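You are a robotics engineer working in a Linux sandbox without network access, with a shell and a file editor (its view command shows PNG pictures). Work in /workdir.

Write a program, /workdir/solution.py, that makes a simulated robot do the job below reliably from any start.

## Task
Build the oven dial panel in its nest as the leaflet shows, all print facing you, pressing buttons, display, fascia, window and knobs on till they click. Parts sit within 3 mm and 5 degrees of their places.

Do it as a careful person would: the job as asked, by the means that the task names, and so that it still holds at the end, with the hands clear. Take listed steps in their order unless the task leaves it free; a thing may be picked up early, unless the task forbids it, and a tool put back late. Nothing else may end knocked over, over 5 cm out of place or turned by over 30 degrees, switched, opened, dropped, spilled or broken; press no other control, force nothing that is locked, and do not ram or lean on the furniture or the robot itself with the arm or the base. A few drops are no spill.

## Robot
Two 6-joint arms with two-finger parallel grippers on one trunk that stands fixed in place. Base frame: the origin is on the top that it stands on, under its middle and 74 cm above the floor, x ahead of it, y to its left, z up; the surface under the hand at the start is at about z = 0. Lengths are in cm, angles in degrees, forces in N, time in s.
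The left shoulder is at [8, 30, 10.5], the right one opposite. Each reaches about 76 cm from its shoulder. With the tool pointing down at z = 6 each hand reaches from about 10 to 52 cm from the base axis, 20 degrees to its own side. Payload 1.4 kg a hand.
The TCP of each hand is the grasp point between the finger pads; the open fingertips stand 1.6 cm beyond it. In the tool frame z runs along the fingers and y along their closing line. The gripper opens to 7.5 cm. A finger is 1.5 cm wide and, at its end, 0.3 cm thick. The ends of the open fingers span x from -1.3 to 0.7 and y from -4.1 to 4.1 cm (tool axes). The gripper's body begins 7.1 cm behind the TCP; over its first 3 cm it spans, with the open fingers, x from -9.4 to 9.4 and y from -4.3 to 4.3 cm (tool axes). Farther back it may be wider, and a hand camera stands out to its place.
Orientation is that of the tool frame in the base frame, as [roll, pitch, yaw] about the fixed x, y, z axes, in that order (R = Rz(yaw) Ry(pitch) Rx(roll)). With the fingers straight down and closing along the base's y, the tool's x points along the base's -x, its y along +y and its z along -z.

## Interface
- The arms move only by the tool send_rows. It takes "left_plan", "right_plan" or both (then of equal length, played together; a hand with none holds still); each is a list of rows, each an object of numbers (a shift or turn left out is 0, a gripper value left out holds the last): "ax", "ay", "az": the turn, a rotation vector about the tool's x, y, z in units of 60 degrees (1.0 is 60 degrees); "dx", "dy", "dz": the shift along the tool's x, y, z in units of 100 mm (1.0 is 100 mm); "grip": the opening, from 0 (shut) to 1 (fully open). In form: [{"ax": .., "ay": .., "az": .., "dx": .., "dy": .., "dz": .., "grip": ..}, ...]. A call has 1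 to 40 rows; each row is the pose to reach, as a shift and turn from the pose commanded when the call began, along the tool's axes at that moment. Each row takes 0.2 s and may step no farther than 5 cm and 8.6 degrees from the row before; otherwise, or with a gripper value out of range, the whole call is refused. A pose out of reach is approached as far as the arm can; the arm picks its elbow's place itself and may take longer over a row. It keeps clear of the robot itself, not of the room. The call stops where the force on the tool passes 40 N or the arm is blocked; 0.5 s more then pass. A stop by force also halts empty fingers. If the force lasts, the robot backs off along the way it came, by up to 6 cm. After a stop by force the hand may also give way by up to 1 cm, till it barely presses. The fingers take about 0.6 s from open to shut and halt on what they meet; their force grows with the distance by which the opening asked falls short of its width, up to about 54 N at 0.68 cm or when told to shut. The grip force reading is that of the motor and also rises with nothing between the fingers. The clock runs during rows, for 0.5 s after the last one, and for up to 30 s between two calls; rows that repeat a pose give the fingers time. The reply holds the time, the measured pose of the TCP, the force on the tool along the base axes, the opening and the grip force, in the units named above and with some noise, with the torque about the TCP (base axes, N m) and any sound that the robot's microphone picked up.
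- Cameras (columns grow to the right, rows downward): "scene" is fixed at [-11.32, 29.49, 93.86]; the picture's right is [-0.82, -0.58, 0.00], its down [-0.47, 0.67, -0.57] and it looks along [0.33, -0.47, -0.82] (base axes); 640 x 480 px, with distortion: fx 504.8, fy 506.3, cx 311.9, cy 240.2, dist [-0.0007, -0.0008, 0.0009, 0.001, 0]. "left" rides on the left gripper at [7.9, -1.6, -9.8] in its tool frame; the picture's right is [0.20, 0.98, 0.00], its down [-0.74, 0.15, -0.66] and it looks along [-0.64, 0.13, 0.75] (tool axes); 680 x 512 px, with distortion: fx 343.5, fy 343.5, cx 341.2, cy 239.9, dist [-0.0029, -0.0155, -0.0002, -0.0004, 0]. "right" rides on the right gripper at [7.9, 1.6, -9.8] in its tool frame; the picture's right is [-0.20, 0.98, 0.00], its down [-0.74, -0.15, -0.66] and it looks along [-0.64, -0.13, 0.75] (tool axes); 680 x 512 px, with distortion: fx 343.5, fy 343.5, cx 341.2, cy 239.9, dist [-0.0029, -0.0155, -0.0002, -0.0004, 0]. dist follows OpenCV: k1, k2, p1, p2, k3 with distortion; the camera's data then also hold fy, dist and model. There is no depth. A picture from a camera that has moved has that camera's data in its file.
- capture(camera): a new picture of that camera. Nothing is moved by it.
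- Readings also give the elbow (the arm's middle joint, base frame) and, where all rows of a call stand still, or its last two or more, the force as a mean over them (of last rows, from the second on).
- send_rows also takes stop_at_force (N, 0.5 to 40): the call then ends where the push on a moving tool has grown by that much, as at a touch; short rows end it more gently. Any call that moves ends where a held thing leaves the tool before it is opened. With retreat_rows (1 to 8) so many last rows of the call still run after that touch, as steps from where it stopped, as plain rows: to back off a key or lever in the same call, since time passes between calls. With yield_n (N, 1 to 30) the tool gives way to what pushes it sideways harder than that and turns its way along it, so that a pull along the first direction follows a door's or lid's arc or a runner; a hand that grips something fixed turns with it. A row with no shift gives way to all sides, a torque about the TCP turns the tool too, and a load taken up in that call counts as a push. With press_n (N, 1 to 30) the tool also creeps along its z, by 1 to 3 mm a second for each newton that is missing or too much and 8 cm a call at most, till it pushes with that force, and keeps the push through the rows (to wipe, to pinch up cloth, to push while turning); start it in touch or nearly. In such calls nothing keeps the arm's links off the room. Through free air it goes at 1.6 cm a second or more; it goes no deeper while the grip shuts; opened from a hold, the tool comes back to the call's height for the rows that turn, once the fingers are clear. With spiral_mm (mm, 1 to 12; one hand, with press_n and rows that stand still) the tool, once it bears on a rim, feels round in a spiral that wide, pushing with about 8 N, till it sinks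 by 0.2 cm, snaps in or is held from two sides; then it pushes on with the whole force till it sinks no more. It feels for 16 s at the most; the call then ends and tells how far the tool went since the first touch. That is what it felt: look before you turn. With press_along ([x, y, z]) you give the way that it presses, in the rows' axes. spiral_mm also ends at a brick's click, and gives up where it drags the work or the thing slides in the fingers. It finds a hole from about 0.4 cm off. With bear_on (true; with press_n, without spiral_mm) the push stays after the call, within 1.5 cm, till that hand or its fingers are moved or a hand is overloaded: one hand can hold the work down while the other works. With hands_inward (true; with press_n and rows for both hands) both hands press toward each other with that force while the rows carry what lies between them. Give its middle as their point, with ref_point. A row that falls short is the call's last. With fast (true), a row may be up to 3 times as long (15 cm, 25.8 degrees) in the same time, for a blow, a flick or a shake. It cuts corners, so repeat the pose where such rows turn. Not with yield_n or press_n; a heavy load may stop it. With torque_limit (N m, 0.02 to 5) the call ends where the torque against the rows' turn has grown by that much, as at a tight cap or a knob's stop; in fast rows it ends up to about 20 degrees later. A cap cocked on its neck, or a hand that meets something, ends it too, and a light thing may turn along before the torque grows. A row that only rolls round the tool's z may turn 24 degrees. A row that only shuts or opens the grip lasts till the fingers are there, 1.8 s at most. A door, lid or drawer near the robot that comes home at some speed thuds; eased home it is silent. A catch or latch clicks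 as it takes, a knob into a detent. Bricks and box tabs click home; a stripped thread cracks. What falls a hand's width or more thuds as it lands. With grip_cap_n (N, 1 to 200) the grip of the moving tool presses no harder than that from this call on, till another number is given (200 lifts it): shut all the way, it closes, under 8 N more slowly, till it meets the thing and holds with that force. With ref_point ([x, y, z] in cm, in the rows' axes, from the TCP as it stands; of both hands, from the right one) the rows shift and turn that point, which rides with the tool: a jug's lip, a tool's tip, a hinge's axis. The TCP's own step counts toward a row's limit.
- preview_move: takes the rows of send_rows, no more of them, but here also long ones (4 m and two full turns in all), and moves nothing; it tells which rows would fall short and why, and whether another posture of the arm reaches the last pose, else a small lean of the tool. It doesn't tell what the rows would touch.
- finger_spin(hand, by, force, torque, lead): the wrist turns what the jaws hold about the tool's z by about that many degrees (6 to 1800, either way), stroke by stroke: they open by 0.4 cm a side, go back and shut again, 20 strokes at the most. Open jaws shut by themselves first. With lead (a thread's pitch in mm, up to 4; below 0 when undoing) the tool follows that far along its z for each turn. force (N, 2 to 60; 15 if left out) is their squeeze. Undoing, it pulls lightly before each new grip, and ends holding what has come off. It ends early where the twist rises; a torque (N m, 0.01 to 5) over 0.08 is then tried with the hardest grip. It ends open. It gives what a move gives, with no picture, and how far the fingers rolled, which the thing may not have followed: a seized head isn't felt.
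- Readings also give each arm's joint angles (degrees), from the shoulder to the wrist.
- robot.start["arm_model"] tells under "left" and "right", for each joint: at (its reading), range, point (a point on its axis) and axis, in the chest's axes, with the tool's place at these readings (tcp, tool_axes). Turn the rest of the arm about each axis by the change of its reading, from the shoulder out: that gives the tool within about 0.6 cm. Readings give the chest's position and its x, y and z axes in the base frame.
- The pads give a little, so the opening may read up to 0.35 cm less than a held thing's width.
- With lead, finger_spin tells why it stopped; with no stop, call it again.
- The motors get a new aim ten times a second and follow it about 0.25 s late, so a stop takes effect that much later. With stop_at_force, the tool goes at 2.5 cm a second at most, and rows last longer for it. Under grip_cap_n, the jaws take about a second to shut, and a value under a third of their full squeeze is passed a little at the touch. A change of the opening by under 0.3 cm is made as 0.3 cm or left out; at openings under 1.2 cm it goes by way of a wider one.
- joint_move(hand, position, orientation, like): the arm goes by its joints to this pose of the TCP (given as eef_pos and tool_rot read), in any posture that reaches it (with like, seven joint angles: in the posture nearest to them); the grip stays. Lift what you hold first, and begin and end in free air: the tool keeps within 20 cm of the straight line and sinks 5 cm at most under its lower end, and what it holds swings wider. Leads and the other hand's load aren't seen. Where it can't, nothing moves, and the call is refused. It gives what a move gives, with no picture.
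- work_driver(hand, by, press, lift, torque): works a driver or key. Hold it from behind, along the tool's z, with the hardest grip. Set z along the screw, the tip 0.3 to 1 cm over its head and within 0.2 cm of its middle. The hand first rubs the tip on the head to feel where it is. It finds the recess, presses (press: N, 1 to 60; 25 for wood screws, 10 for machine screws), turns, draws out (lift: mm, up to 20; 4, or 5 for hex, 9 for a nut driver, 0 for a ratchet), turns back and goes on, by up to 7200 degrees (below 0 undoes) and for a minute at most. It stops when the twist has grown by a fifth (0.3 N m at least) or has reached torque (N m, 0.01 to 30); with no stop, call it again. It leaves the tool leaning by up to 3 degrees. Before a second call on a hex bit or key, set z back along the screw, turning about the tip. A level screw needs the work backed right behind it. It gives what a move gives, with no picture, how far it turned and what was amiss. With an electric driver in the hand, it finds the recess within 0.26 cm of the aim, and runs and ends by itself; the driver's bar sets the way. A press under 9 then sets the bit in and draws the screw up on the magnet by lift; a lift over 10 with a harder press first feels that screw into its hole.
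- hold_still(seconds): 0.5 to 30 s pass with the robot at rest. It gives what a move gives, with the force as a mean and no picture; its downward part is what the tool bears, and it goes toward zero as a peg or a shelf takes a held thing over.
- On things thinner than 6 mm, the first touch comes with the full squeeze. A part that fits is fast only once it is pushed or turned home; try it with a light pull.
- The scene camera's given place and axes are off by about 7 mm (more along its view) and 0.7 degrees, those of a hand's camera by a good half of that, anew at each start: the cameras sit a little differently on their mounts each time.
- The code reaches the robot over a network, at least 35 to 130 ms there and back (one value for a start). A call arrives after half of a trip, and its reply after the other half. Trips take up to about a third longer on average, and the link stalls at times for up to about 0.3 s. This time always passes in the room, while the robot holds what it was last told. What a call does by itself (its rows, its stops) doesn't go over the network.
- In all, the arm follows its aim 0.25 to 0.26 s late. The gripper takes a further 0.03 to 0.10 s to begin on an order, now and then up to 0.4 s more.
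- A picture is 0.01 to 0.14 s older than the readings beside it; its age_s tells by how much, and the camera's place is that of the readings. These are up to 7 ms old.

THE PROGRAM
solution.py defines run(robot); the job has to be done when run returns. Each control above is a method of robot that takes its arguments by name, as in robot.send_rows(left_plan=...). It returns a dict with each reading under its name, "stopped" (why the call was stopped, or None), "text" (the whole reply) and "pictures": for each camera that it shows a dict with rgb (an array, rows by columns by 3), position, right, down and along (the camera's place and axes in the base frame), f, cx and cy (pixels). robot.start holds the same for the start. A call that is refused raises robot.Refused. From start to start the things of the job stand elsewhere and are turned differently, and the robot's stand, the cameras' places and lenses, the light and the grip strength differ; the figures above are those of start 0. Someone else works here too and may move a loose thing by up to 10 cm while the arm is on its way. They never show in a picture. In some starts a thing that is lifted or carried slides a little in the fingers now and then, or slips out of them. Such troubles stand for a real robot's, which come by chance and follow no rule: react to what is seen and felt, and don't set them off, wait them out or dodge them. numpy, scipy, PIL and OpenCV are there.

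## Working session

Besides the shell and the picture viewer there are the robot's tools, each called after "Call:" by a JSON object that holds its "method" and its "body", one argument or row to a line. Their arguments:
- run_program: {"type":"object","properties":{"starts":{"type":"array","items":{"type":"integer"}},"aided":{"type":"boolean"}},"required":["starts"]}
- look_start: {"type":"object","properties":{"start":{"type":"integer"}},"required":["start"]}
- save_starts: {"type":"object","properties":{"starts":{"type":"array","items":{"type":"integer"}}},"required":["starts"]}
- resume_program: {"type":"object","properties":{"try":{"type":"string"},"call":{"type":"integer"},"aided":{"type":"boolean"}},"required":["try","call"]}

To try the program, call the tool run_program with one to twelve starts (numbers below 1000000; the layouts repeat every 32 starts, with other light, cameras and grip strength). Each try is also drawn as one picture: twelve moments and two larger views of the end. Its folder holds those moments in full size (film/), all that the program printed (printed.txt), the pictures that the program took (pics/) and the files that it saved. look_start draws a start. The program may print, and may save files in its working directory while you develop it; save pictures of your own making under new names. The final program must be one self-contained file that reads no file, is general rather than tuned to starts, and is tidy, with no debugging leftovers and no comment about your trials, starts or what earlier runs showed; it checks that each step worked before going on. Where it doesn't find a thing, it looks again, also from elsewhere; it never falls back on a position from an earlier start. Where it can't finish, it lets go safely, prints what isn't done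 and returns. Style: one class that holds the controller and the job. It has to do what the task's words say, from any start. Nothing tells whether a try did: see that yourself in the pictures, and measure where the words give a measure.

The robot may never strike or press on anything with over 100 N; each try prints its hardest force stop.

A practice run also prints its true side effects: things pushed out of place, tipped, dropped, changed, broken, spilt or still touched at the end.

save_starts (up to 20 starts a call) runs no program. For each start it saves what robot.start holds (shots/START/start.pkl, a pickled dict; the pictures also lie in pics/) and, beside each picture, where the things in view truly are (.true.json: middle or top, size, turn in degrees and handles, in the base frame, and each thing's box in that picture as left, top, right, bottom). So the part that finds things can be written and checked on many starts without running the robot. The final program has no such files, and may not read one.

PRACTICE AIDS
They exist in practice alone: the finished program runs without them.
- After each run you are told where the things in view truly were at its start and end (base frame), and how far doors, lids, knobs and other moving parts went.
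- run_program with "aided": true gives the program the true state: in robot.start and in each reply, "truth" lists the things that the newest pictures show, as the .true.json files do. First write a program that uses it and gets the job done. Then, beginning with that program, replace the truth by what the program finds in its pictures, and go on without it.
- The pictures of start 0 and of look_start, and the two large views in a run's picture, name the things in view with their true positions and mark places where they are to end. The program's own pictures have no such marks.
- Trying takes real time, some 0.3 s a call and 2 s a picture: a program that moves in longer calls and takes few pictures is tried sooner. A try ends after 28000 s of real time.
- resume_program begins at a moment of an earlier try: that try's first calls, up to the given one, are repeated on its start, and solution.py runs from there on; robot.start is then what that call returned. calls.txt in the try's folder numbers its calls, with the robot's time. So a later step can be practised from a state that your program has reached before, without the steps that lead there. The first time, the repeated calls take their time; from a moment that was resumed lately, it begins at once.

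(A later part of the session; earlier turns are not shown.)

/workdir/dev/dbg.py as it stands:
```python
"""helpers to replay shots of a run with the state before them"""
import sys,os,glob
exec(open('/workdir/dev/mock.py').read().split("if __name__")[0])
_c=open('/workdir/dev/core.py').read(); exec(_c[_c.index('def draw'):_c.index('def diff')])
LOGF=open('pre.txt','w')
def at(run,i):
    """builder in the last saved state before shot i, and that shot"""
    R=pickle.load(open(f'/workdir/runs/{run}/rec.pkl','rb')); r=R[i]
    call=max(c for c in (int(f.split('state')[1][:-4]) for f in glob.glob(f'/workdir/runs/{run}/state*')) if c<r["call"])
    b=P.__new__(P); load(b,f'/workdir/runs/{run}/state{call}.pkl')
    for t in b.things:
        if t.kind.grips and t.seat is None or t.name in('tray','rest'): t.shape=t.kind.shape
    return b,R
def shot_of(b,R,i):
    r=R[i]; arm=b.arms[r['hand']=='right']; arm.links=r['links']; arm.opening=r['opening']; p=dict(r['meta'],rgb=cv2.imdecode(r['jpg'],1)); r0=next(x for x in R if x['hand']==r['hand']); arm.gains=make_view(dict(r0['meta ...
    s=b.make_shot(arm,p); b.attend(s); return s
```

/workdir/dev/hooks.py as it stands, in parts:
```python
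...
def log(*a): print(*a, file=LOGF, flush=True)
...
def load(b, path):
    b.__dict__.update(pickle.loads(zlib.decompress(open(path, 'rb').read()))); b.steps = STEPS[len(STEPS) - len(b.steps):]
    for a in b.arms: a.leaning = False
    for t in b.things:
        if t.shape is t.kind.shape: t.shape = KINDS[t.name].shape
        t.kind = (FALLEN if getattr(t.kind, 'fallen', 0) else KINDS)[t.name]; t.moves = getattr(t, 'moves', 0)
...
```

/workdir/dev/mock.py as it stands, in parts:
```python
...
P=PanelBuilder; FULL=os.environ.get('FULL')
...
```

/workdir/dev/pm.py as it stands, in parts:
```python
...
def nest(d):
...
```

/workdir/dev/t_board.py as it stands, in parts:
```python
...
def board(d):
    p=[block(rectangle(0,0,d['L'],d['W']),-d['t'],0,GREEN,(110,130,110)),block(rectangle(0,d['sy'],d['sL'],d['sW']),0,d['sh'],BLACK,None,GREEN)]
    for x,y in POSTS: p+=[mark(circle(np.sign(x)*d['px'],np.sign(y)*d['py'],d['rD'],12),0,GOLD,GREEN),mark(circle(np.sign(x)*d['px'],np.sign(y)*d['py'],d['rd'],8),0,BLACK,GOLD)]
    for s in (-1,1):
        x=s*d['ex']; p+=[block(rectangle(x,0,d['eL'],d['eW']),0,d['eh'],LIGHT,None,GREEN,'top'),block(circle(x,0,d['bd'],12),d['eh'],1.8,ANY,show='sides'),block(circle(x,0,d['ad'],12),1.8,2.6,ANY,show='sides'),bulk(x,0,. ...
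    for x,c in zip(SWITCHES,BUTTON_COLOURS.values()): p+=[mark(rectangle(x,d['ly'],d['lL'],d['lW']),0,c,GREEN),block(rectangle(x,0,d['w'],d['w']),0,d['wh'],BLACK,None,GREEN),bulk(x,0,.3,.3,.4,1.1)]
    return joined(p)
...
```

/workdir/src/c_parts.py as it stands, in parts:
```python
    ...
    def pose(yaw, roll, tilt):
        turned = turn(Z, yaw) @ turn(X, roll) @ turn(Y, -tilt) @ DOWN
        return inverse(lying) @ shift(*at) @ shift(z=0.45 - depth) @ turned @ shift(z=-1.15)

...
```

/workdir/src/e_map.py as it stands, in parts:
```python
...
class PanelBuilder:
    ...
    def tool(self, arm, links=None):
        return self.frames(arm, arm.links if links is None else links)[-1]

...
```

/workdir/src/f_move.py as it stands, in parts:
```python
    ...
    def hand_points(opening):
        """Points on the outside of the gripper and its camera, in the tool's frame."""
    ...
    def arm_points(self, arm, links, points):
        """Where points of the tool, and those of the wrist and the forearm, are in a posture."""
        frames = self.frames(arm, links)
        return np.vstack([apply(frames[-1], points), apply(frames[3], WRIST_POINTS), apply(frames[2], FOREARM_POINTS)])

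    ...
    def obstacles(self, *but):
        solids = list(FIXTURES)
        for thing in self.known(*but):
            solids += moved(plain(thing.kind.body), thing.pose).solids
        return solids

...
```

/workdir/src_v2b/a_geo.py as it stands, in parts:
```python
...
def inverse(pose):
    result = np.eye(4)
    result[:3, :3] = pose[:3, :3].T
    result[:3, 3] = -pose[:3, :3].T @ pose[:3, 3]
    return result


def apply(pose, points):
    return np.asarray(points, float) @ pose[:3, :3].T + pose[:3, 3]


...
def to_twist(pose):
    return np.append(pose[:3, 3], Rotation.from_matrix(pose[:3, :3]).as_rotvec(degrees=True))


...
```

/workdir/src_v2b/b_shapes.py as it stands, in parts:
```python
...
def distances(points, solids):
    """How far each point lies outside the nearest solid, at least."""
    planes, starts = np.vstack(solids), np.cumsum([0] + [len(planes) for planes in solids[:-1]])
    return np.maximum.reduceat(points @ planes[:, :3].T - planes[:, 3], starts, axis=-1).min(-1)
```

```bash
cd /workdir/dev; export OMP_NUM_THREADS=1 OPENBLAS_NUM_THREADS=1; cat > /tmp/bo.py <<'E'
exec(open('/workdir/dev/dbg.py').read())
import re
for r in sorted(glob.glob('/workdir/runs/02[89]_start*')):
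    fs=sorted(glob.glob(r+'/state*.pkl'),key=lambda s:int(s.split('state')[-1][:-4])); out={}
    for f in fs:
        b=P.__new__(P); load(b,f)
        if b.board.seat is not None and len(b.steps) in (11,5,4,3,2,1):
            t=to_twist(inverse(b.nest.pose@b.board.seat)@b.board.pose); out[len(b.steps)]='%5.2f %5.2f %5.2f'%tuple(t[[0,1,5]])
    L=open(r+'/log.txt').read().split('  seat knob')[1:]
    es=[re.findall(r'eased \[(.*?)\]',l.split('STEP')[0])[-1].split()[:2] for l in L]
    print(r[14:].ljust(13),' | '.join(out[k] for k in (5,4,3,2,1) if k in out),es)
E
python /tmp/bo.py
```

```text
028_start100  -0.04  0.11 -0.12 | -0.07  0.15 -0.07 | -0.08  0.16 -0.09 | -0.04  0.08 -0.03 | -0.03  0.06  0.01 [['-0.03', '0.02'], ['-0.02', '-0.08']]
028_start101   0.03  0.02  0.27 |  0.03  0.05  0.24 |  0.03  0.01  0.17 |  0.04  0.00  0.18 |  0.10  0.02  0.24 [['-0.02', '0.05'], ['-0.02', '0.13']]
028_start102   0.09 -0.06 -0.10 |  0.12 -0.01  0.00 |  0.12 -0.05 -0.14 |  0.04 -0.02 -0.16 |  0.05 -0.03 -0.08 [['-0.03', '0.04'], ['0.03', '0.1']]
028_start103  -0.04 -0.02  0.02 | -0.10 -0.01 -0.21 | -0.12 -0.01 -0.20 | -0.10 -0.05 -0.01 | -0.04 -0.06  0.04 [['-0.03', '0.05'], ['-0.16', '0.12']]
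028_start104  -0.08  0.01  0.27 | -0.09  0.05  0.24 | -0.08  0.08  0.24 |  0.04  0.04  0.14 |  0.03  0.03  0.11 [['0.02', '0.05'], ['-0.06', '0.02']]
028_start105  -0.09  0.03 -0.15 | -0.17  0.01 -0.24 | -0.13  0.02 -0.23 | -0.04  0.04 -0.04 | -0.00  0.04 -0.03 [['-0.01', '0.05'], ['0.12', '0.1']]
028_start106   0.04  0.07  0.02 | -0.04  0.13  0.05 | -0.09  0.05 -0.09 | -0.06 -0.01 -0.15 |  0.02 -0.05 -0.04 [['-0.1', '-0.'], ['-0.02', '0.05']]
028_start107   0.06 -0.10  0.10 | -0.01 -0.13  0.02 | -0.01 -0.10  0.07 | -0.03 -0.04  0.07 |  0.04 -0.03  0.04 [['0.', '0.09'], ['0.05', '0.12']]
028_start96    0.05 -0.00  0.09 | -0.01  0.05  0.34 | -0.03  0.08  0.31 |  0.01  0.01  0.01 |  0.04 -0.01  0.04 [['-0.03', '0.11'], ['-0.', '0.15']]
028_start97    0.09  0.07  0.08 | -0.05  0.10  0.01 | -0.06  0.08  0.10 | -0.00  0.02 -0.03 |  0.06  0.03 -0.11 [['-0.01', '-0.07'], ['0.07', '-0.1']]
028_start98   -0.01  0.07  0.10 | -0.02  0.09  0.04 | -0.02  0.11  0.05 | -0.05  0.05 -0.11 |  0.01  0.05 -0.08 [['-0.02', '0.06'], ['-0.03', '0.05']]
028_start99   -0.03 -0.06  0.21 | -0.09  0.04  0.32 | -0.07  0.02  0.26 | -0.06  0.04  0.06 | -0.04  0.05  0.13 [['-0.01', '0.07'], ['0.', '0.09']]
029_start108   0.10 -0.04  0.13 |  0.03 -0.11  0.04 |  0.01 -0.10  0.05 |  0.04 -0.05  0.01 |  0.03 -0.03 -0.06 [['-0.05', '-0.01'], ['-0.04', '0.18']]
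029_start109   []
029_start110   0.04 -0.13  0.06 |  0.02 -0.06 -0.01 |  0.06 -0.03  0.04 |  0.08 -0.07 -0.06 |  0.12 -0.05  0.03 [['-0.03', '-0.03'], ['0.07', '0.']]
029_start111   0.13 -0.03 -0.10 |  0.02 -0.08 -0.06 |  0.03 -0.07 -0.10 |  0.09 -0.01  0.04 |  0.07 -0.01  0.12 [['0.04', '0.02'], ['-0.28', '0.1']]
029_start112   0.13  0.02 -0.04 |  0.05  0.07  0.10 |  0.06  0.10  0.03 |  0.01 -0.03  0.04 |  0.06 -0.04  0.08 [['-0.04', '0.08'], ['0.09', '0.15']]
029_start113  -0.02 -0.05 -0.03 | -0.04 -0.03  0.05 | -0.07  0.03  0.05 | -0.06  0.00  0.12 | -0.04 -0.00  0.28 [['-0.08', '0.1'], ['-0.', '0.11']]
029_start114   0.08  0.00  0.11 |  0.03 -0.06 -0.05 |  0.04 -0.08 -0.04 |  0.08  0.01 -0.05 |  0.08  0.01  0.04 [['-0.05', '0.09'], ['-0.26', '0.13']]
029_start115  -0.03  0.02 -0.11 | -0.09  0.12  0.06 | -0.11  0.10  0.06 | -0.06  0.05  0.02 |  0.09 -0.01  0.11 [['-0.02', '0.02'], ['0.02', '0.03']]
029_start116  -0.03  0.01  0.21 |  0.03  0.32  1.83 |  0.15  0.38  1.91 | -0.04  0.22  2.09 | -0.02  0.14  2.02 [['0.03', '0.23'], ['0.03', '-0.27']]
029_start117   0.02  0.05  0.05 |  0.07  0.05  0.02 |  0.07  0.09  0.10 |  0.03  0.06 -0.01 |  0.05  0.07  0.15 [['-0.04', '0.05'], ['0.', '0.1']]
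029_start118   0.04 -0.05  0.26 |  0.03 -0.05  0.15 |  0.05 -0.00  0.06 |  0.05 -0.03  0.02 |  0.04 -0.04  0.07 [['-0.07', '0.06'], ['0.05', '0.03']]
029_start119  -0.12 -0.08  0.07 | -0.16 -0.06 -0.11 | -0.13 -0.08 -0.12 | -0.08 -0.07  0.04 | -0.02 -0.06  0.06 [['-0.02', '0.08'], ['0.05', '0.09']]
```

```bash
cd /workdir; awk '/STEP display/{p=1} /STEP window/{p=0} p' runs/029_start116/log.txt | grep -v "stage\|settle 0" | cut -c1-150 | tail -n +16 | head -90
```

```text
      #93 accept display s0.74 n116 [28.48 38.5   1.26] yaw 89.6 lean 19.2 
      #94 display s0.76 n135 True moved [ 0.01  0.02 -0.02  1.   -0.25  0.  ]
    taken: w 2.08 off [-0.08  0.    0.02  0.    0.19  0.  ]
  seat display q [-41.   8. 112.  60.  -1. -51.] call 435
      #95 held display s0.74 n92 | s0.75 n92 vs taken [ 0.01 -0.01  0.02  0.14 -0.41  0.03] w 2.08
      #95 nest s0.78 n190 True moved [ 0.01 -0.07  0.04  0.03 -0.06 -0.05]
      #95 board s0.37 n123 False moved [ 0.02  0.21  0.04 -0.19 -0.11  0.02]
      #96 held display s0.71 n88 | s0.71 n88 vs taken [ 0.01 -0.    0.02  0.22 -0.33  0.13] w 2.08
      #96 nest s0.85 n173 True moved [-0.01  0.04 -0.03  0.2  -0.07  0.08]
      #96 board s0.39 n113 False moved [ 0.02  0.22  0.04 -0.23 -0.1   0.03]
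    settle 1 calls [-0.04 -0.01  0.02] [ 0.29  0.27 -0.27]
      #97 held display s0.71 n88 | s0.71 n88 vs taken [ 0.01 -0.    0.02  0.23 -0.33  0.12] w 2.08
      #97 nest s0.83 n168 True moved [-0.02 -0.03  0.03  0.15 -0.08  0.05]
      #97 board s0.39 n112 False moved [ 0.02  0.22  0.04 -0.2  -0.11  0.03]
    lower: left 0.93 [ 0.1  -0.16  0.93] [-0.33 -0.35  0.27] F [1.4, -1.1, 9.7]
    push 8 [ 0.23  0.03  0.85 -0.03 -0.34 -0.05] F [0.0, -0.9, 12.8]
    push 15 [ 0.24  0.02  0.79 -0.13 -0.33 -0.12] F [-0.7, 0.3, 18.5]
    eased [0.15 0.08 0.96] F [-1.2, 1.0, 0.4]
      #98 held display s0.72 n89 | s0.72 n89 vs taken [ 0.01 -0.    0.02  0.23 -0.43  0.13] w 2.08
      #98 nest s0.84 n172 True moved [ 0.04 -0.    0.01  0.16 -0.12  0.03]
      #98 board s0.40 n116 False moved [ 0.04  0.25  0.08 -0.29 -0.22  0.15]
      #99 held display s0.71 n88 | s0.71 n88 vs taken [ 0.01 -0.    0.01  0.26 -0.44  0.12] w 2.08
      #99 nest s0.86 n173 True moved [-0.02 -0.02 -0.01  0.11  0.   -0.02]
      #99 board s0.55 n168 True moved [ 0.03  0.38  0.11 -0.17 -0.44  1.65]
    settle 2 calls [-0.01 -0.03 -0.05] [ 0.08 -0.14 -0.7 ]
      #100 held display s0.73 n90 | s0.73 n90 vs taken [ 0.02  0.    0.01  0.38 -0.47  0.11] w 2.08
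      #100 nest s0.80 n175 True moved [ 0.   -0.01  0.01  0.18  0.05 -0.21]
      #100 board s0.57 n161 True moved [ 0.02  0.    0.12 -0.08 -0.29  0.58]
    lower: left 0.72 [ 0.04 -0.09  0.72] [-0.26 -0.17  0.03] F [2.5, -2.7, 6.6]
    push 8 [ 0.15 -0.04  0.46  0.26 -0.41 -0.84] F [1.5, -0.6, 12.4]
      TEXT ['heard: snap'] call 462
    push 15 [ 0.18 -0.04  0.13  0.25 -0.51 -0.87] F [-0.5, 1.1, 17.6]
    eased [0.1  0.03 0.28] F [-0.4, 0.1, 2.1]
      #101 held display s0.72 n89 | s0.72 n88 vs taken [ 0.02  0.    0.    0.45 -0.54  0.07] w 2.08
      #101 nest s0.79 n168 True moved [ 0.03 -0.01 -0.07  0.11  0.01 -0.12]
      #101 board s0.56 n159 True moved [ 0.01  0.    0.11 -0.   -0.36  0.43]
      #102 nest s0.75 n197 True moved [ 0.03 -0.01  0.01  0.09  0.15 -0.21]
      #102 board s0.63 n258 True moved [-0.   -0.01  0.27  0.03 -0.83  0.37]
      #102 at seat display s0.71 n115
    height seen 0.26
    SEATED display [ 0.   -0.03  0.26 -0.19 -0.53 -0.95]
STEP fascia [0.  0.  4.1] call 468 clock 844.7 real 1561 cpu 111
  take fascia [ 52.16 -23.4    3.3 ] right tilt 0 w 5.8  cost 1.1 q [   3.   42.   68.   70.    1. -112.] call 468
      #103 accept fascia s0.74 n332 [ 52.07 -23.03   3.3 ] yaw 70.9 lean 0.0 
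      #104 fascia s0.79 n372 True moved [ 0.02 -0.01  0.07 -0.15 -0.16 -0.01]
    settle 1 calls [-0.02 -0.04  0.02] [-0.26  0.08 -0.02]
    taken: w 5.76 off [ 0.03 -0.   -0.02 -0.   -0.27  0.  ]
  set down at [13.54 -0.54  3.3 ] -90 lean 0 q [ 76.  20. 104.  57.   1.  13.]
      #105 held fascia s0.69 n282 | s0.70 n286 vs taken [ 0.15  0.01 -0.12 -0.38  0.03 -0.  ] w 5.76
      #105 nest s0.80 n154 True moved [ 0.04 -0.37  0.15 -0.69  0.11  0.04]
      #105 board s0.17 n37 False moved [-0.05 -0.09  0.07  0.02 -0.06  0.06]
    lower: left 0.20 [-0.    0.15  0.2 ] [0.3  0.1  0.12] F [0.4, 5.5, 6.3]
    eased [ 14.63 -15.45  -1.47] F [0.0, 0.7, 1.1]
      #106 nest s0.81 n157 True moved [-0.03 -0.27  0.22 -0.37  0.11  0.22]
      #106 board s0.14 n29 False moved [-0.04 -0.06  0.03 -0.01 -0.02  0.01]
      #106 accept fascia s0.62 n288 [13.68 -0.48  3.31] yaw -90.0 lean 0.0 
STEP fascia [0.  0.  4.1] call 489 clock 893.6 real 1629 cpu 119
  take fascia [13.68 -0.48  3.31] left tilt 0 w 5.8  cost 0.0 q [-77.  21. 100.  58.  -2. -14.] call 489
      #107 nest s0.77 n124 True moved [ 0.23 -0.08 -0.12 -0.4  -0.42 -0.09]
      #107 board s0.19 n5 False moved [ 0.02  0.01  0.01 -0.01 -0.01  0.03]
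      #107 accept fascia s0.67 n309 [13.67 -0.56  3.31] yaw -90.2 lean 0.0 
      #108 nest s0.79 n96 True moved [ 0.02 -0.07 -0.04 -0.11  0.   -0.05]
      #108 fascia s0.65 n299 True moved [ 0.01 -0.01  0.05 -0.16 -0.08  0.09]
    settle 2 calls [ 0.01  0.01 -0.08] [0.26 0.18 0.12]
    taken: w 5.76 off [-0.04  0.    0.08  0.   -0.25  0.  ]
  seat fascia q [-41.   9. 113.  58.  -2. -50.] call 500
      #109 held fascia s0.63 n248 | s0.63 n247 vs taken [-0.05  0.    0.    0.13  0.13  0.  ] w 5.76
      #109 nest s0.74 n83 True moved [-0.06 -0.08 -0.09 -0.15  0.17 -0.05]
      #109 board s0.58 n108 True moved [0.07 0.06 0.27 0.19 0.04 0.14]
      #110 held fascia s0.57 n225 | s0.60 n234 vs taken [-0.07  0.    0.01 -0.07  0.09  0.01] w 5.76
      #110 nest s0.91 n74 True moved [-0.08  0.01 -0.02  0.01  0.15 -0.03]
      #110 board s0.44 n52 True moved [ 0.04 -0.    0.14  0.1   0.06 -0.04]
    settle 8 calls [ 0.18 -0.32  0.39] [-0.49  0.22  0.  ]
      #111 held fascia s0.61 n235 | s0.62 n239 vs taken [-0.09  0.01  0.   -0.18 -1.54 -0.09] w 5.76
      #111 nest s0.89 n97 True moved [-0.07 -0.01 -0.08  0.1   0.12  0.11]
      #111 board s0.44 n53 True moved [-0.02  0.02  0.06  0.01 -0.   -0.01]
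    settle 8 calls [ 0.18 -0.35  0.4 ] [-1.49  0.83  0.02]
      #112 held fascia s0.60 n229 | s0.62 n235 vs taken [-0.1   0.01 -0.01 -0.18 -2.39 -0.14] w 5.76
      #112 nest s0.91 n99 True moved [-0.01  0.   -0.08  0.09  0.02  0.07]
      #112 board s0.45 n53 True moved [-0.01  0.03  0.07  0.02 -0.   -0.03]
    settle 8 calls [ 0.   -0.   -0.15] [-0.74 -0.38  0.06]
    lower: left 0.66 [-0.04  0.1   0.66] [ 0.15 -0.11 -0.02] F [1.0, -0.7, 12.4]
    rub 6 [-0.   -0.25 -0.19 -0.45  0.2  -0.81] F [-1.5, -1.7, 7.0]
      TEXT ['heard: snap'] call 538
    push 8 [ 0.04 -0.25 -0.35 -0.36 -0.   -0.71] F [1.0, -3.0, 12.7]
    eased [-0.03 -0.2  -0.23] F [-1.0, 0.4, -0.8]
      #113 nest s0.64 n171 True moved [ 0.06 -0.1  -0.04 -0.32 -0.36  0.12]
      #113 board s0.15 n106 False moved [-0.09 -0.06 -0.03  0.05  0.01 -0.09]
      #113 at seat fascia s0.63 n301
    height seen -0.02
```

```bash
cd /workdir; awk '/STEP green/{p=1} /seat display/{p=0} p' runs/029_start116/log.txt | grep -v "stage\|settle 0" | cut -c1-150 | head -60; cd dev;  export OMP_NUM_THREADS=1 OPENBLAS_NUM_THREADS=1; python rv.py 029_start116 "88:raw;95:raw;102:raw;109:raw" 1.0
```

```text
STEP green [7.7  0.   4.48] call 365 clock 678.0 real 1296 cpu 100
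  take green [ 28.35 -14.2    2.2 ] left tilt 0 w 1.4  cost 0.6 q [-58.  52.  50.  77.  -1. 101.] call 365
      #83 nest s0.80 n264 True moved [ 0.18 -0.19 -0.1  -0.31 -0.27  0.02]
      #83 board s0.57 n129 True moved [ 0.   -0.01  0.02  0.05  0.07 -0.22]
      #83 accept green s0.76 n33 [ 28.54 -13.91   2.2 ] yaw -0.0 lean 0.0 
      #84 nest s0.79 n248 True moved [ 0.03 -0.06 -0.03 -0.1  -0.04  0.03]
      #84 board s0.56 n77 True moved [ 0.   -0.02 -0.    0.02 -0.    0.02]
      #84 green s0.65 n28 True moved [ 0.01  0.01 -0.03  0.05 -0.03  0.  ]
    settle 8 calls [-0.02  0.01 -0.21] [ 0.09  0.08 -0.36]
    taken: w 1.25 off [ 0.    0.    0.15  0.   -0.    0.  ]
  seat green q [-50.  20.  97.  63.  -2. -41.] call 383
      #85 held green s0.82 n9 | s0.83 n9 vs taken [ 0.02  0.02  0.02  0.07 -0.2   0.  ] w 1.25
      #85 nest s0.85 n168 True moved [-0.04 -0.04  0.08 -0.09 -0.12  0.05]
      #85 board s0.72 n192 True moved [ 0.02  0.03  0.01  0.31 -0.03  0.02]
      #86 held green s0.66 n7 | s0.67 n8 vs taken [ 0.02  0.02  0.02  0.07 -0.36  0.  ] w 1.25
      #86 nest s0.84 n166 True moved [-0.02 -0.04 -0.05 -0.17 -0.03 -0.01]
      #86 board s0.71 n190 True moved [ 0.02  0.02 -0.02  0.25 -0.03  0.03]
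    settle 1 calls [ 0.02 -0.03  0.06] [-0.1  -0.04  0.87]
      #87 held green s0.67 n8 | s0.70 n8 vs taken [ 0.01  0.02  0.01  0.06 -0.57  0.  ] w 1.25
      #87 nest s0.83 n163 True moved [-0.01 -0.03 -0.   -0.06 -0.08  0.05]
      #87 board s0.74 n199 True moved [ 0.01  0.01 -0.    0.27 -0.02  0.02]
    lower: left -0.10 [ 0.02 -0.02 -0.1 ] [0.   0.   0.23] F [0.9, -2.7, 0.3]
      TEXT ['heard: snap'] call 395
    push 8 [ 0.16 -0.   -0.37 -0.17 -0.7   0.85] F [-0.6, 1.0, 9.0]
    eased [ 0.1   0.03 -0.25] F [0.5, -0.2, 0.0]
      #88 nest s0.86 n168 True moved [ 0.02 -0.04  0.05 -0.08 -0.17 -0.1 ]
      #88 board s0.73 n222 True moved [-0.03 -0.01 -0.09 -0.07 -0.08 -0.1 ]
      #88 at seat green s0.63 n27
    height seen -0.05
    SEATED green [-0.01 -0.01 -0.05 -0.13  0.1  -0.06]
STEP display [0.   0.   3.71] call 400 clock 737.3 real 1374 cpu 101
  take display [54.11 41.94  1.26] left tilt 30 w 2.2  cost 1.5 q [ 30.  51.  66.  56. -36.  62.] call 400
      #89 accept display s0.76 n129 [54.16 41.6   1.26] yaw -81.4 lean 19.7 
      #90 display s0.75 n127 True moved [ 0.01 -0.05 -0.02 -0.21  0.02 -0.15]
    settle 8 calls [ 0.   -0.13  0.18] [-1.06 -0.07  0.07]
    taken: w 2.11 off [-0.04  0.   -0.01  0.    0.67 -0.  ]
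  set down at [28.54 38.45  1.26] 90 lean 20 q [ -9.  18. 124.  62.  26. -83.]
      #91 held display s0.72 n80 | s0.72 n80 vs taken [-0.03  0.01  0.   -0.08  0.79 -0.  ] w 2.11
      #91 nest s0.90 n7 None moved [-0.12 -0.08 -0.16 -0.22  0.23  0.03]
    lower: left 0.81 [0.08 0.07 0.81] [ 0.21 -0.15 -0.07] F [0.7, 1.3, 9.4]
    eased [-24.05   0.18  -2.18] F [-0.1, -0.8, 1.9]
      #92 nest s0.94 n30 True moved [-0.02 -0.   -0.1  -0.01  0.06 -0.03]
      #92 accept display s0.74 n126 [28.45 38.54  1.26] yaw 89.5 lean 20.4 
STEP display [0.   0.   3.71] call 427 clock 788.9 real 1452 cpu 106
  take display [28.45 38.54  1.26] left tilt 0 w 2.2  cost 0.9 q [ 25.  19. 110.  70.   7.  64.] call 427
      #93 accept display s0.74 n116 [28.48 38.5   1.26] yaw 89.6 lean 19.2 
      #94 display s0.76 n135 True moved [ 0.01  0.02 -0.02  1.   -0.25  0.  ]
    taken: w 2.08 off [-0.08  0.    0.02  0.    0.19  0.  ]
```

View /workdir/view/a.png

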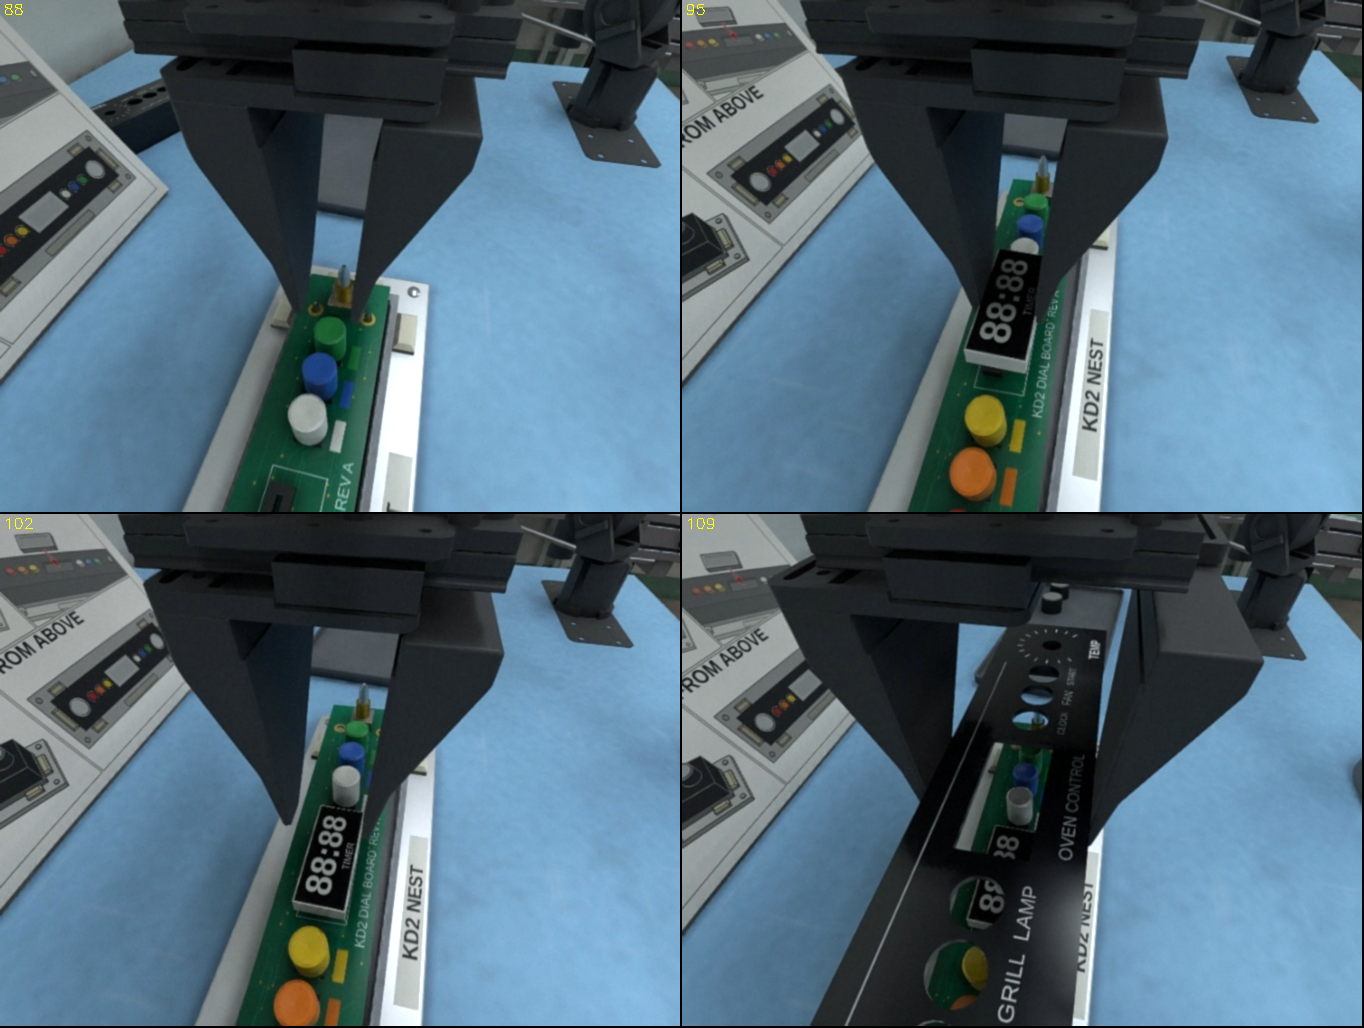

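```bash
cd /workdir/dev; export OMP_NUM_THREADS=1 OPENBLAS_NUM_THREADS=1; sed -n 1,140p ../src/b_shapes.py | grep -n -A14 "def distances\|def bulk\|def plain\|def moved"; cat > /tmp/c116.py <<'E'
exec(open('/workdir/dev/dbg.py').read())
b=P.__new__(P); load(b,'/workdir/runs/029_start116/state427.pkl')
CT=pickle.load(open('/workdir/runs/029_start116/ctl.pkl','rb'))
arm=b.arms[0]; t=b.named['display']
for c in CT:
    if c[7]=='display' and c[1] in('glide','lower') and abs(c[5][5]+83)<6: q=c[5]; print(c[1],q, b.tool(arm,q)[:3,3])
T=b.tool(arm,q); print(T)
sol=b.obstacles(t); pts=b.arm_points(arm,q,b.hand_points(2.1)); d=distances(pts,sol); i=np.argsort(d)[:4]; print(d[i],apply(inverse(T),pts[i]),pts[i])
for name,p in (('shaft top',(-10.6,0,3.1)),('red',(-7.7,0,2.2)),('corner',(-12.4,2.3,0)),('corner',(-12.4,-2.3,0))):
    w=apply(b.board.pose,p); print(name,w,'in tool',apply(inverse(T),w))
E
python /tmp/c116.py; python rv.py 029_start116 "91:raw;92:raw" 1.0
```

```text
73:def bulk(x, y, length, width, foot, top):
74-    """A box that is in the way but shows no edges."""
75-    return block(rectangle(x, y, length, width), foot, top, ANY, show="")
76-
77-
78-def hollow(shape):
79-    """The same edges, hiding nothing."""
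80-    return Record(edges=shape.edges, solids=[])
81-
82-
83:def plain(shape):
84-    """The same solids, showing no edges."""
85-    return Record(edges=shape.edges[:0], solids=shape.solids)
86-
87-
88-def joined(shapes):
89-    return Record(edges=np.vstack([s.edges for s in shapes]), solids=[p for s in shapes for p in s.solids])
90-
91-
92:def moved(shape, pose):
93-    edges, rot = shape.edges.copy(), pose[:3, :3]
94-    edges[:, :18] = (edges[:, :18].reshape(-1, 3) @ rot.T).reshape(-1, 18)
95-    edges[:, :3] += pose[:3, 3]
96-    solids = [np.column_stack([p[:, :3] @ rot.T, p[:, 3] + p[:, :3] @ rot.T @ pose[:3, 3]])
97-              for p in shape.solids]
98-    return Record(edges=edges, solids=solids)
99-
100-
101-def hidden(points, eye, solids):
102-    """Which points some solid hides from the eye."""
103-    rays = eye - points
104-    points = points + 0.04 * unit(rays)
105-    result = np.zeros(len(points), bool)
106-    for planes in solids:
--
130:def distances(points, solids):
131-    """How far each point lies outside the nearest solid, at least."""
132-    planes, starts = np.vstack(solids), np.cumsum([0] + [len(planes) for planes in solids[:-1]])
133-    return np.maximum.reduceat(points @ planes[:, :3].T - planes[:, 3], starts, axis=-1).min(-1)
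glide [ -9.29  16.29 122.65  65.57  27.   -82.32] [28.96 37.94  3.35]
glide [ -9.29  16.95 123.16  64.73  26.96 -82.16] [28.84 37.95  2.89]
glide [ -9.24  17.04 123.08  64.79  26.88 -82.21] [28.84 37.95  2.87]
[[ 0.18  0.94 -0.29 28.84]
 [ 0.85 -0.    0.52 37.95]
 [ 0.49 -0.34 -0.8   2.87]
 [ 0.    0.    0.    1.  ]]
[0.44 1.41 1.41 1.9 ] [[-9.4   0.   -7.1 ]
 [-8.    3.45 -6.6 ]
 [-9.4   4.6  -7.1 ]
 [-8.   -3.45 -6.6 ]] [[29.21 26.23  3.92]
 [32.56 27.68  3.03]
 [33.54 26.22  2.34]
 [26.08 27.68  5.39]]
shaft top [28.54 25.09  6.07] in tool [-9.42 -1.37 -9.22]
red [28.54 22.19  5.18] in tool [-12.33  -1.06 -10.03]
corner [30.81 26.89  2.95] in tool [-9.02  1.83 -6.45]
corner [26.21 26.87  2.98] in tool [-9.85 -2.5  -5.13]
```

View /workdir/view/a.png

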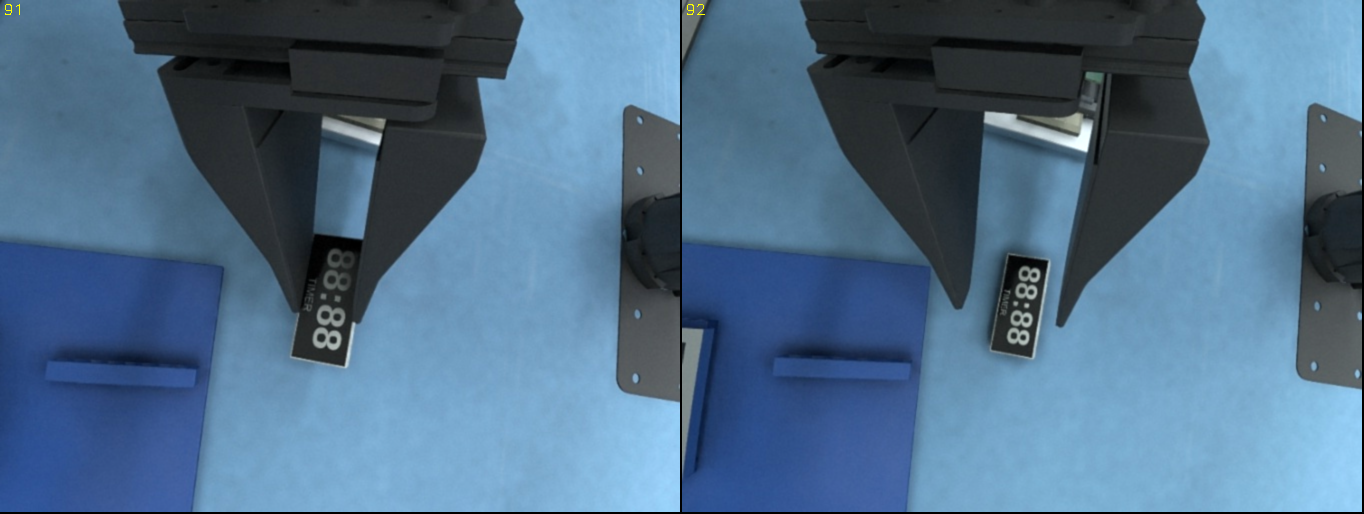

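```bash
cd /workdir/dev; export OMP_NUM_THREADS=1 OPENBLAS_NUM_THREADS=1; grep -n "solids" ../src/[efgh]_*.py | cut -c1-170; cat states.sh; ls /tmp/states | head -3; cat /tmp/states | tr ' ' '\n' | wc -l
```

```text
../src/e_map.py:21:FIXTURES = [*block(circle(-2, 0, 17, 8), 0, 90, ANY, show="").solids,
../src/e_map.py:22:            *(block(circle(*at[:2], 12, 8), 0, 16, ANY, show="").solids[0] for at in SHOULDER.values()),
../src/e_map.py:23:            *(bulk(*at[:2], 8, 21, 0, 0.6).solids[0] for at in SHOULDER.values())]
../src/e_map.py:26:LOW_THINGS = bulk(0, 0, 400, 400, -9, 2.0).solids  # what may lie anywhere on the table
../src/e_map.py:245:        solids = self.obstacles(self.named["leaflet"], *self.loose())
../src/e_map.py:246:        inside = distances(np.column_stack([np.tile([x, y], (len(heights), 1)), heights]), solids) < 0
../src/f_move.py:151:        solids = list(FIXTURES)
../src/f_move.py:153:            solids += moved(plain(thing.kind.body), thing.pose).solids
../src/f_move.py:154:        return solids
../src/f_move.py:156:    def clearance(self, arm, links, points, solids):
../src/f_move.py:157:        """The least distance of the arm, with these points of its tool, from the table and the solids."""
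../src/f_move.py:159:        return min(distances(points, solids).min(), points[:, 2].min())
../src/f_move.py:210:        solids, start, best = self.obstacles() + LOW_THINGS, arm.command, (-np.inf, None)
../src/f_move.py:212:        tight = np.array([self.clearance(arm, q, points, solids) for q in (start, goal)])
../src/f_move.py:213:        for route in self.routes(arm, start, goal, lambda q: self.clearance(arm, q, points, solids) > 3):
../src/f_move.py:217:            spare = min(self.clearance(arm, q, points, solids) - gap for q, gap in zip(rows, needed))
../src/g_plan.py:48:        solids, points = self.obstacles(), self.hand_points(0.0)
../src/g_plan.py:54:                if links is not None and self.clearance(arm, links, points, solids) > 3:
../src/g_plan.py:110:    def hold_cost(self, arm, tool, points, solids, lift):
../src/g_plan.py:116:        gap, lowest = min(distances(points + up * Z, solids).min() for up in (0, 1.5, 3)), points[:, 2].min()
../src/g_plan.py:124:    def best_turn(self, arm, thing, pose, grip, solids, wider=1.5, step=15, lift=3.0):
../src/g_plan.py:128:        costs = (self.hold_cost(arm, pose @ turned @ grip.pose, points, solids, lift) for turned in turns)
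../src/g_plan.py:133:        solids = self.obstacles(thing)
../src/g_plan.py:134:        found = (self.best_turn(arm, thing, pose, grip, solids)
../src/g_plan.py:140:        solids = self.obstacles(thing, *self.on_nest())
../src/g_plan.py:141:        found = (self.best_turn(arm, thing, self.seat_of(step), grip, solids, 0.5, 90, self.hover_height(thing, step))
../src/g_plan.py:150:        solids, options = self.obstacles(thing), []
../src/g_plan.py:152:            pick = self.best_turn(place.arm, thing, pose, place.grip, solids)
../src/g_plan.py:164:        solids, points = self.obstacles(thing), self.outline_points(kind) * [1, 1, 0] + [0, 0, 0.15]
../src/g_plan.py:165:        solids = [planes[abs(planes[:, 2]) < 0.9] for planes in solids]
../src/g_plan.py:166:        return (pose for pose in poses if distances(apply(pose, points), solids).min() > 3.0)
../src/g_plan.py:183:        solids, options = self.obstacles(thing), []
../src/g_plan.py:187:                place = self.best_turn(pick.arm, thing, ground @ stance, pick.grip, solids, 1.0, 30)
../src/g_plan.py:201:        solids = moved(bulk(0, 0, kind.length + 2 * margin, kind.width + 2 * margin, foot + above, 20), level).solids
../src/g_plan.py:203:                if distances(apply(other.pose, self.outline_points(other.kind)), solids).min() < 0]
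#!/bin/sh
# first state of a run for each of the 32 layouts
for d in /workdir/runs/028_start* /workdir/runs/020_start7[789] /workdir/runs/020_start8[0-5] /workdir/runs/024_start8[679] /workdir/runs/024_start9*; do ls $d/state*.pkl | sort -t e -k2 -V | head -1; done
/tmp/states
30
```

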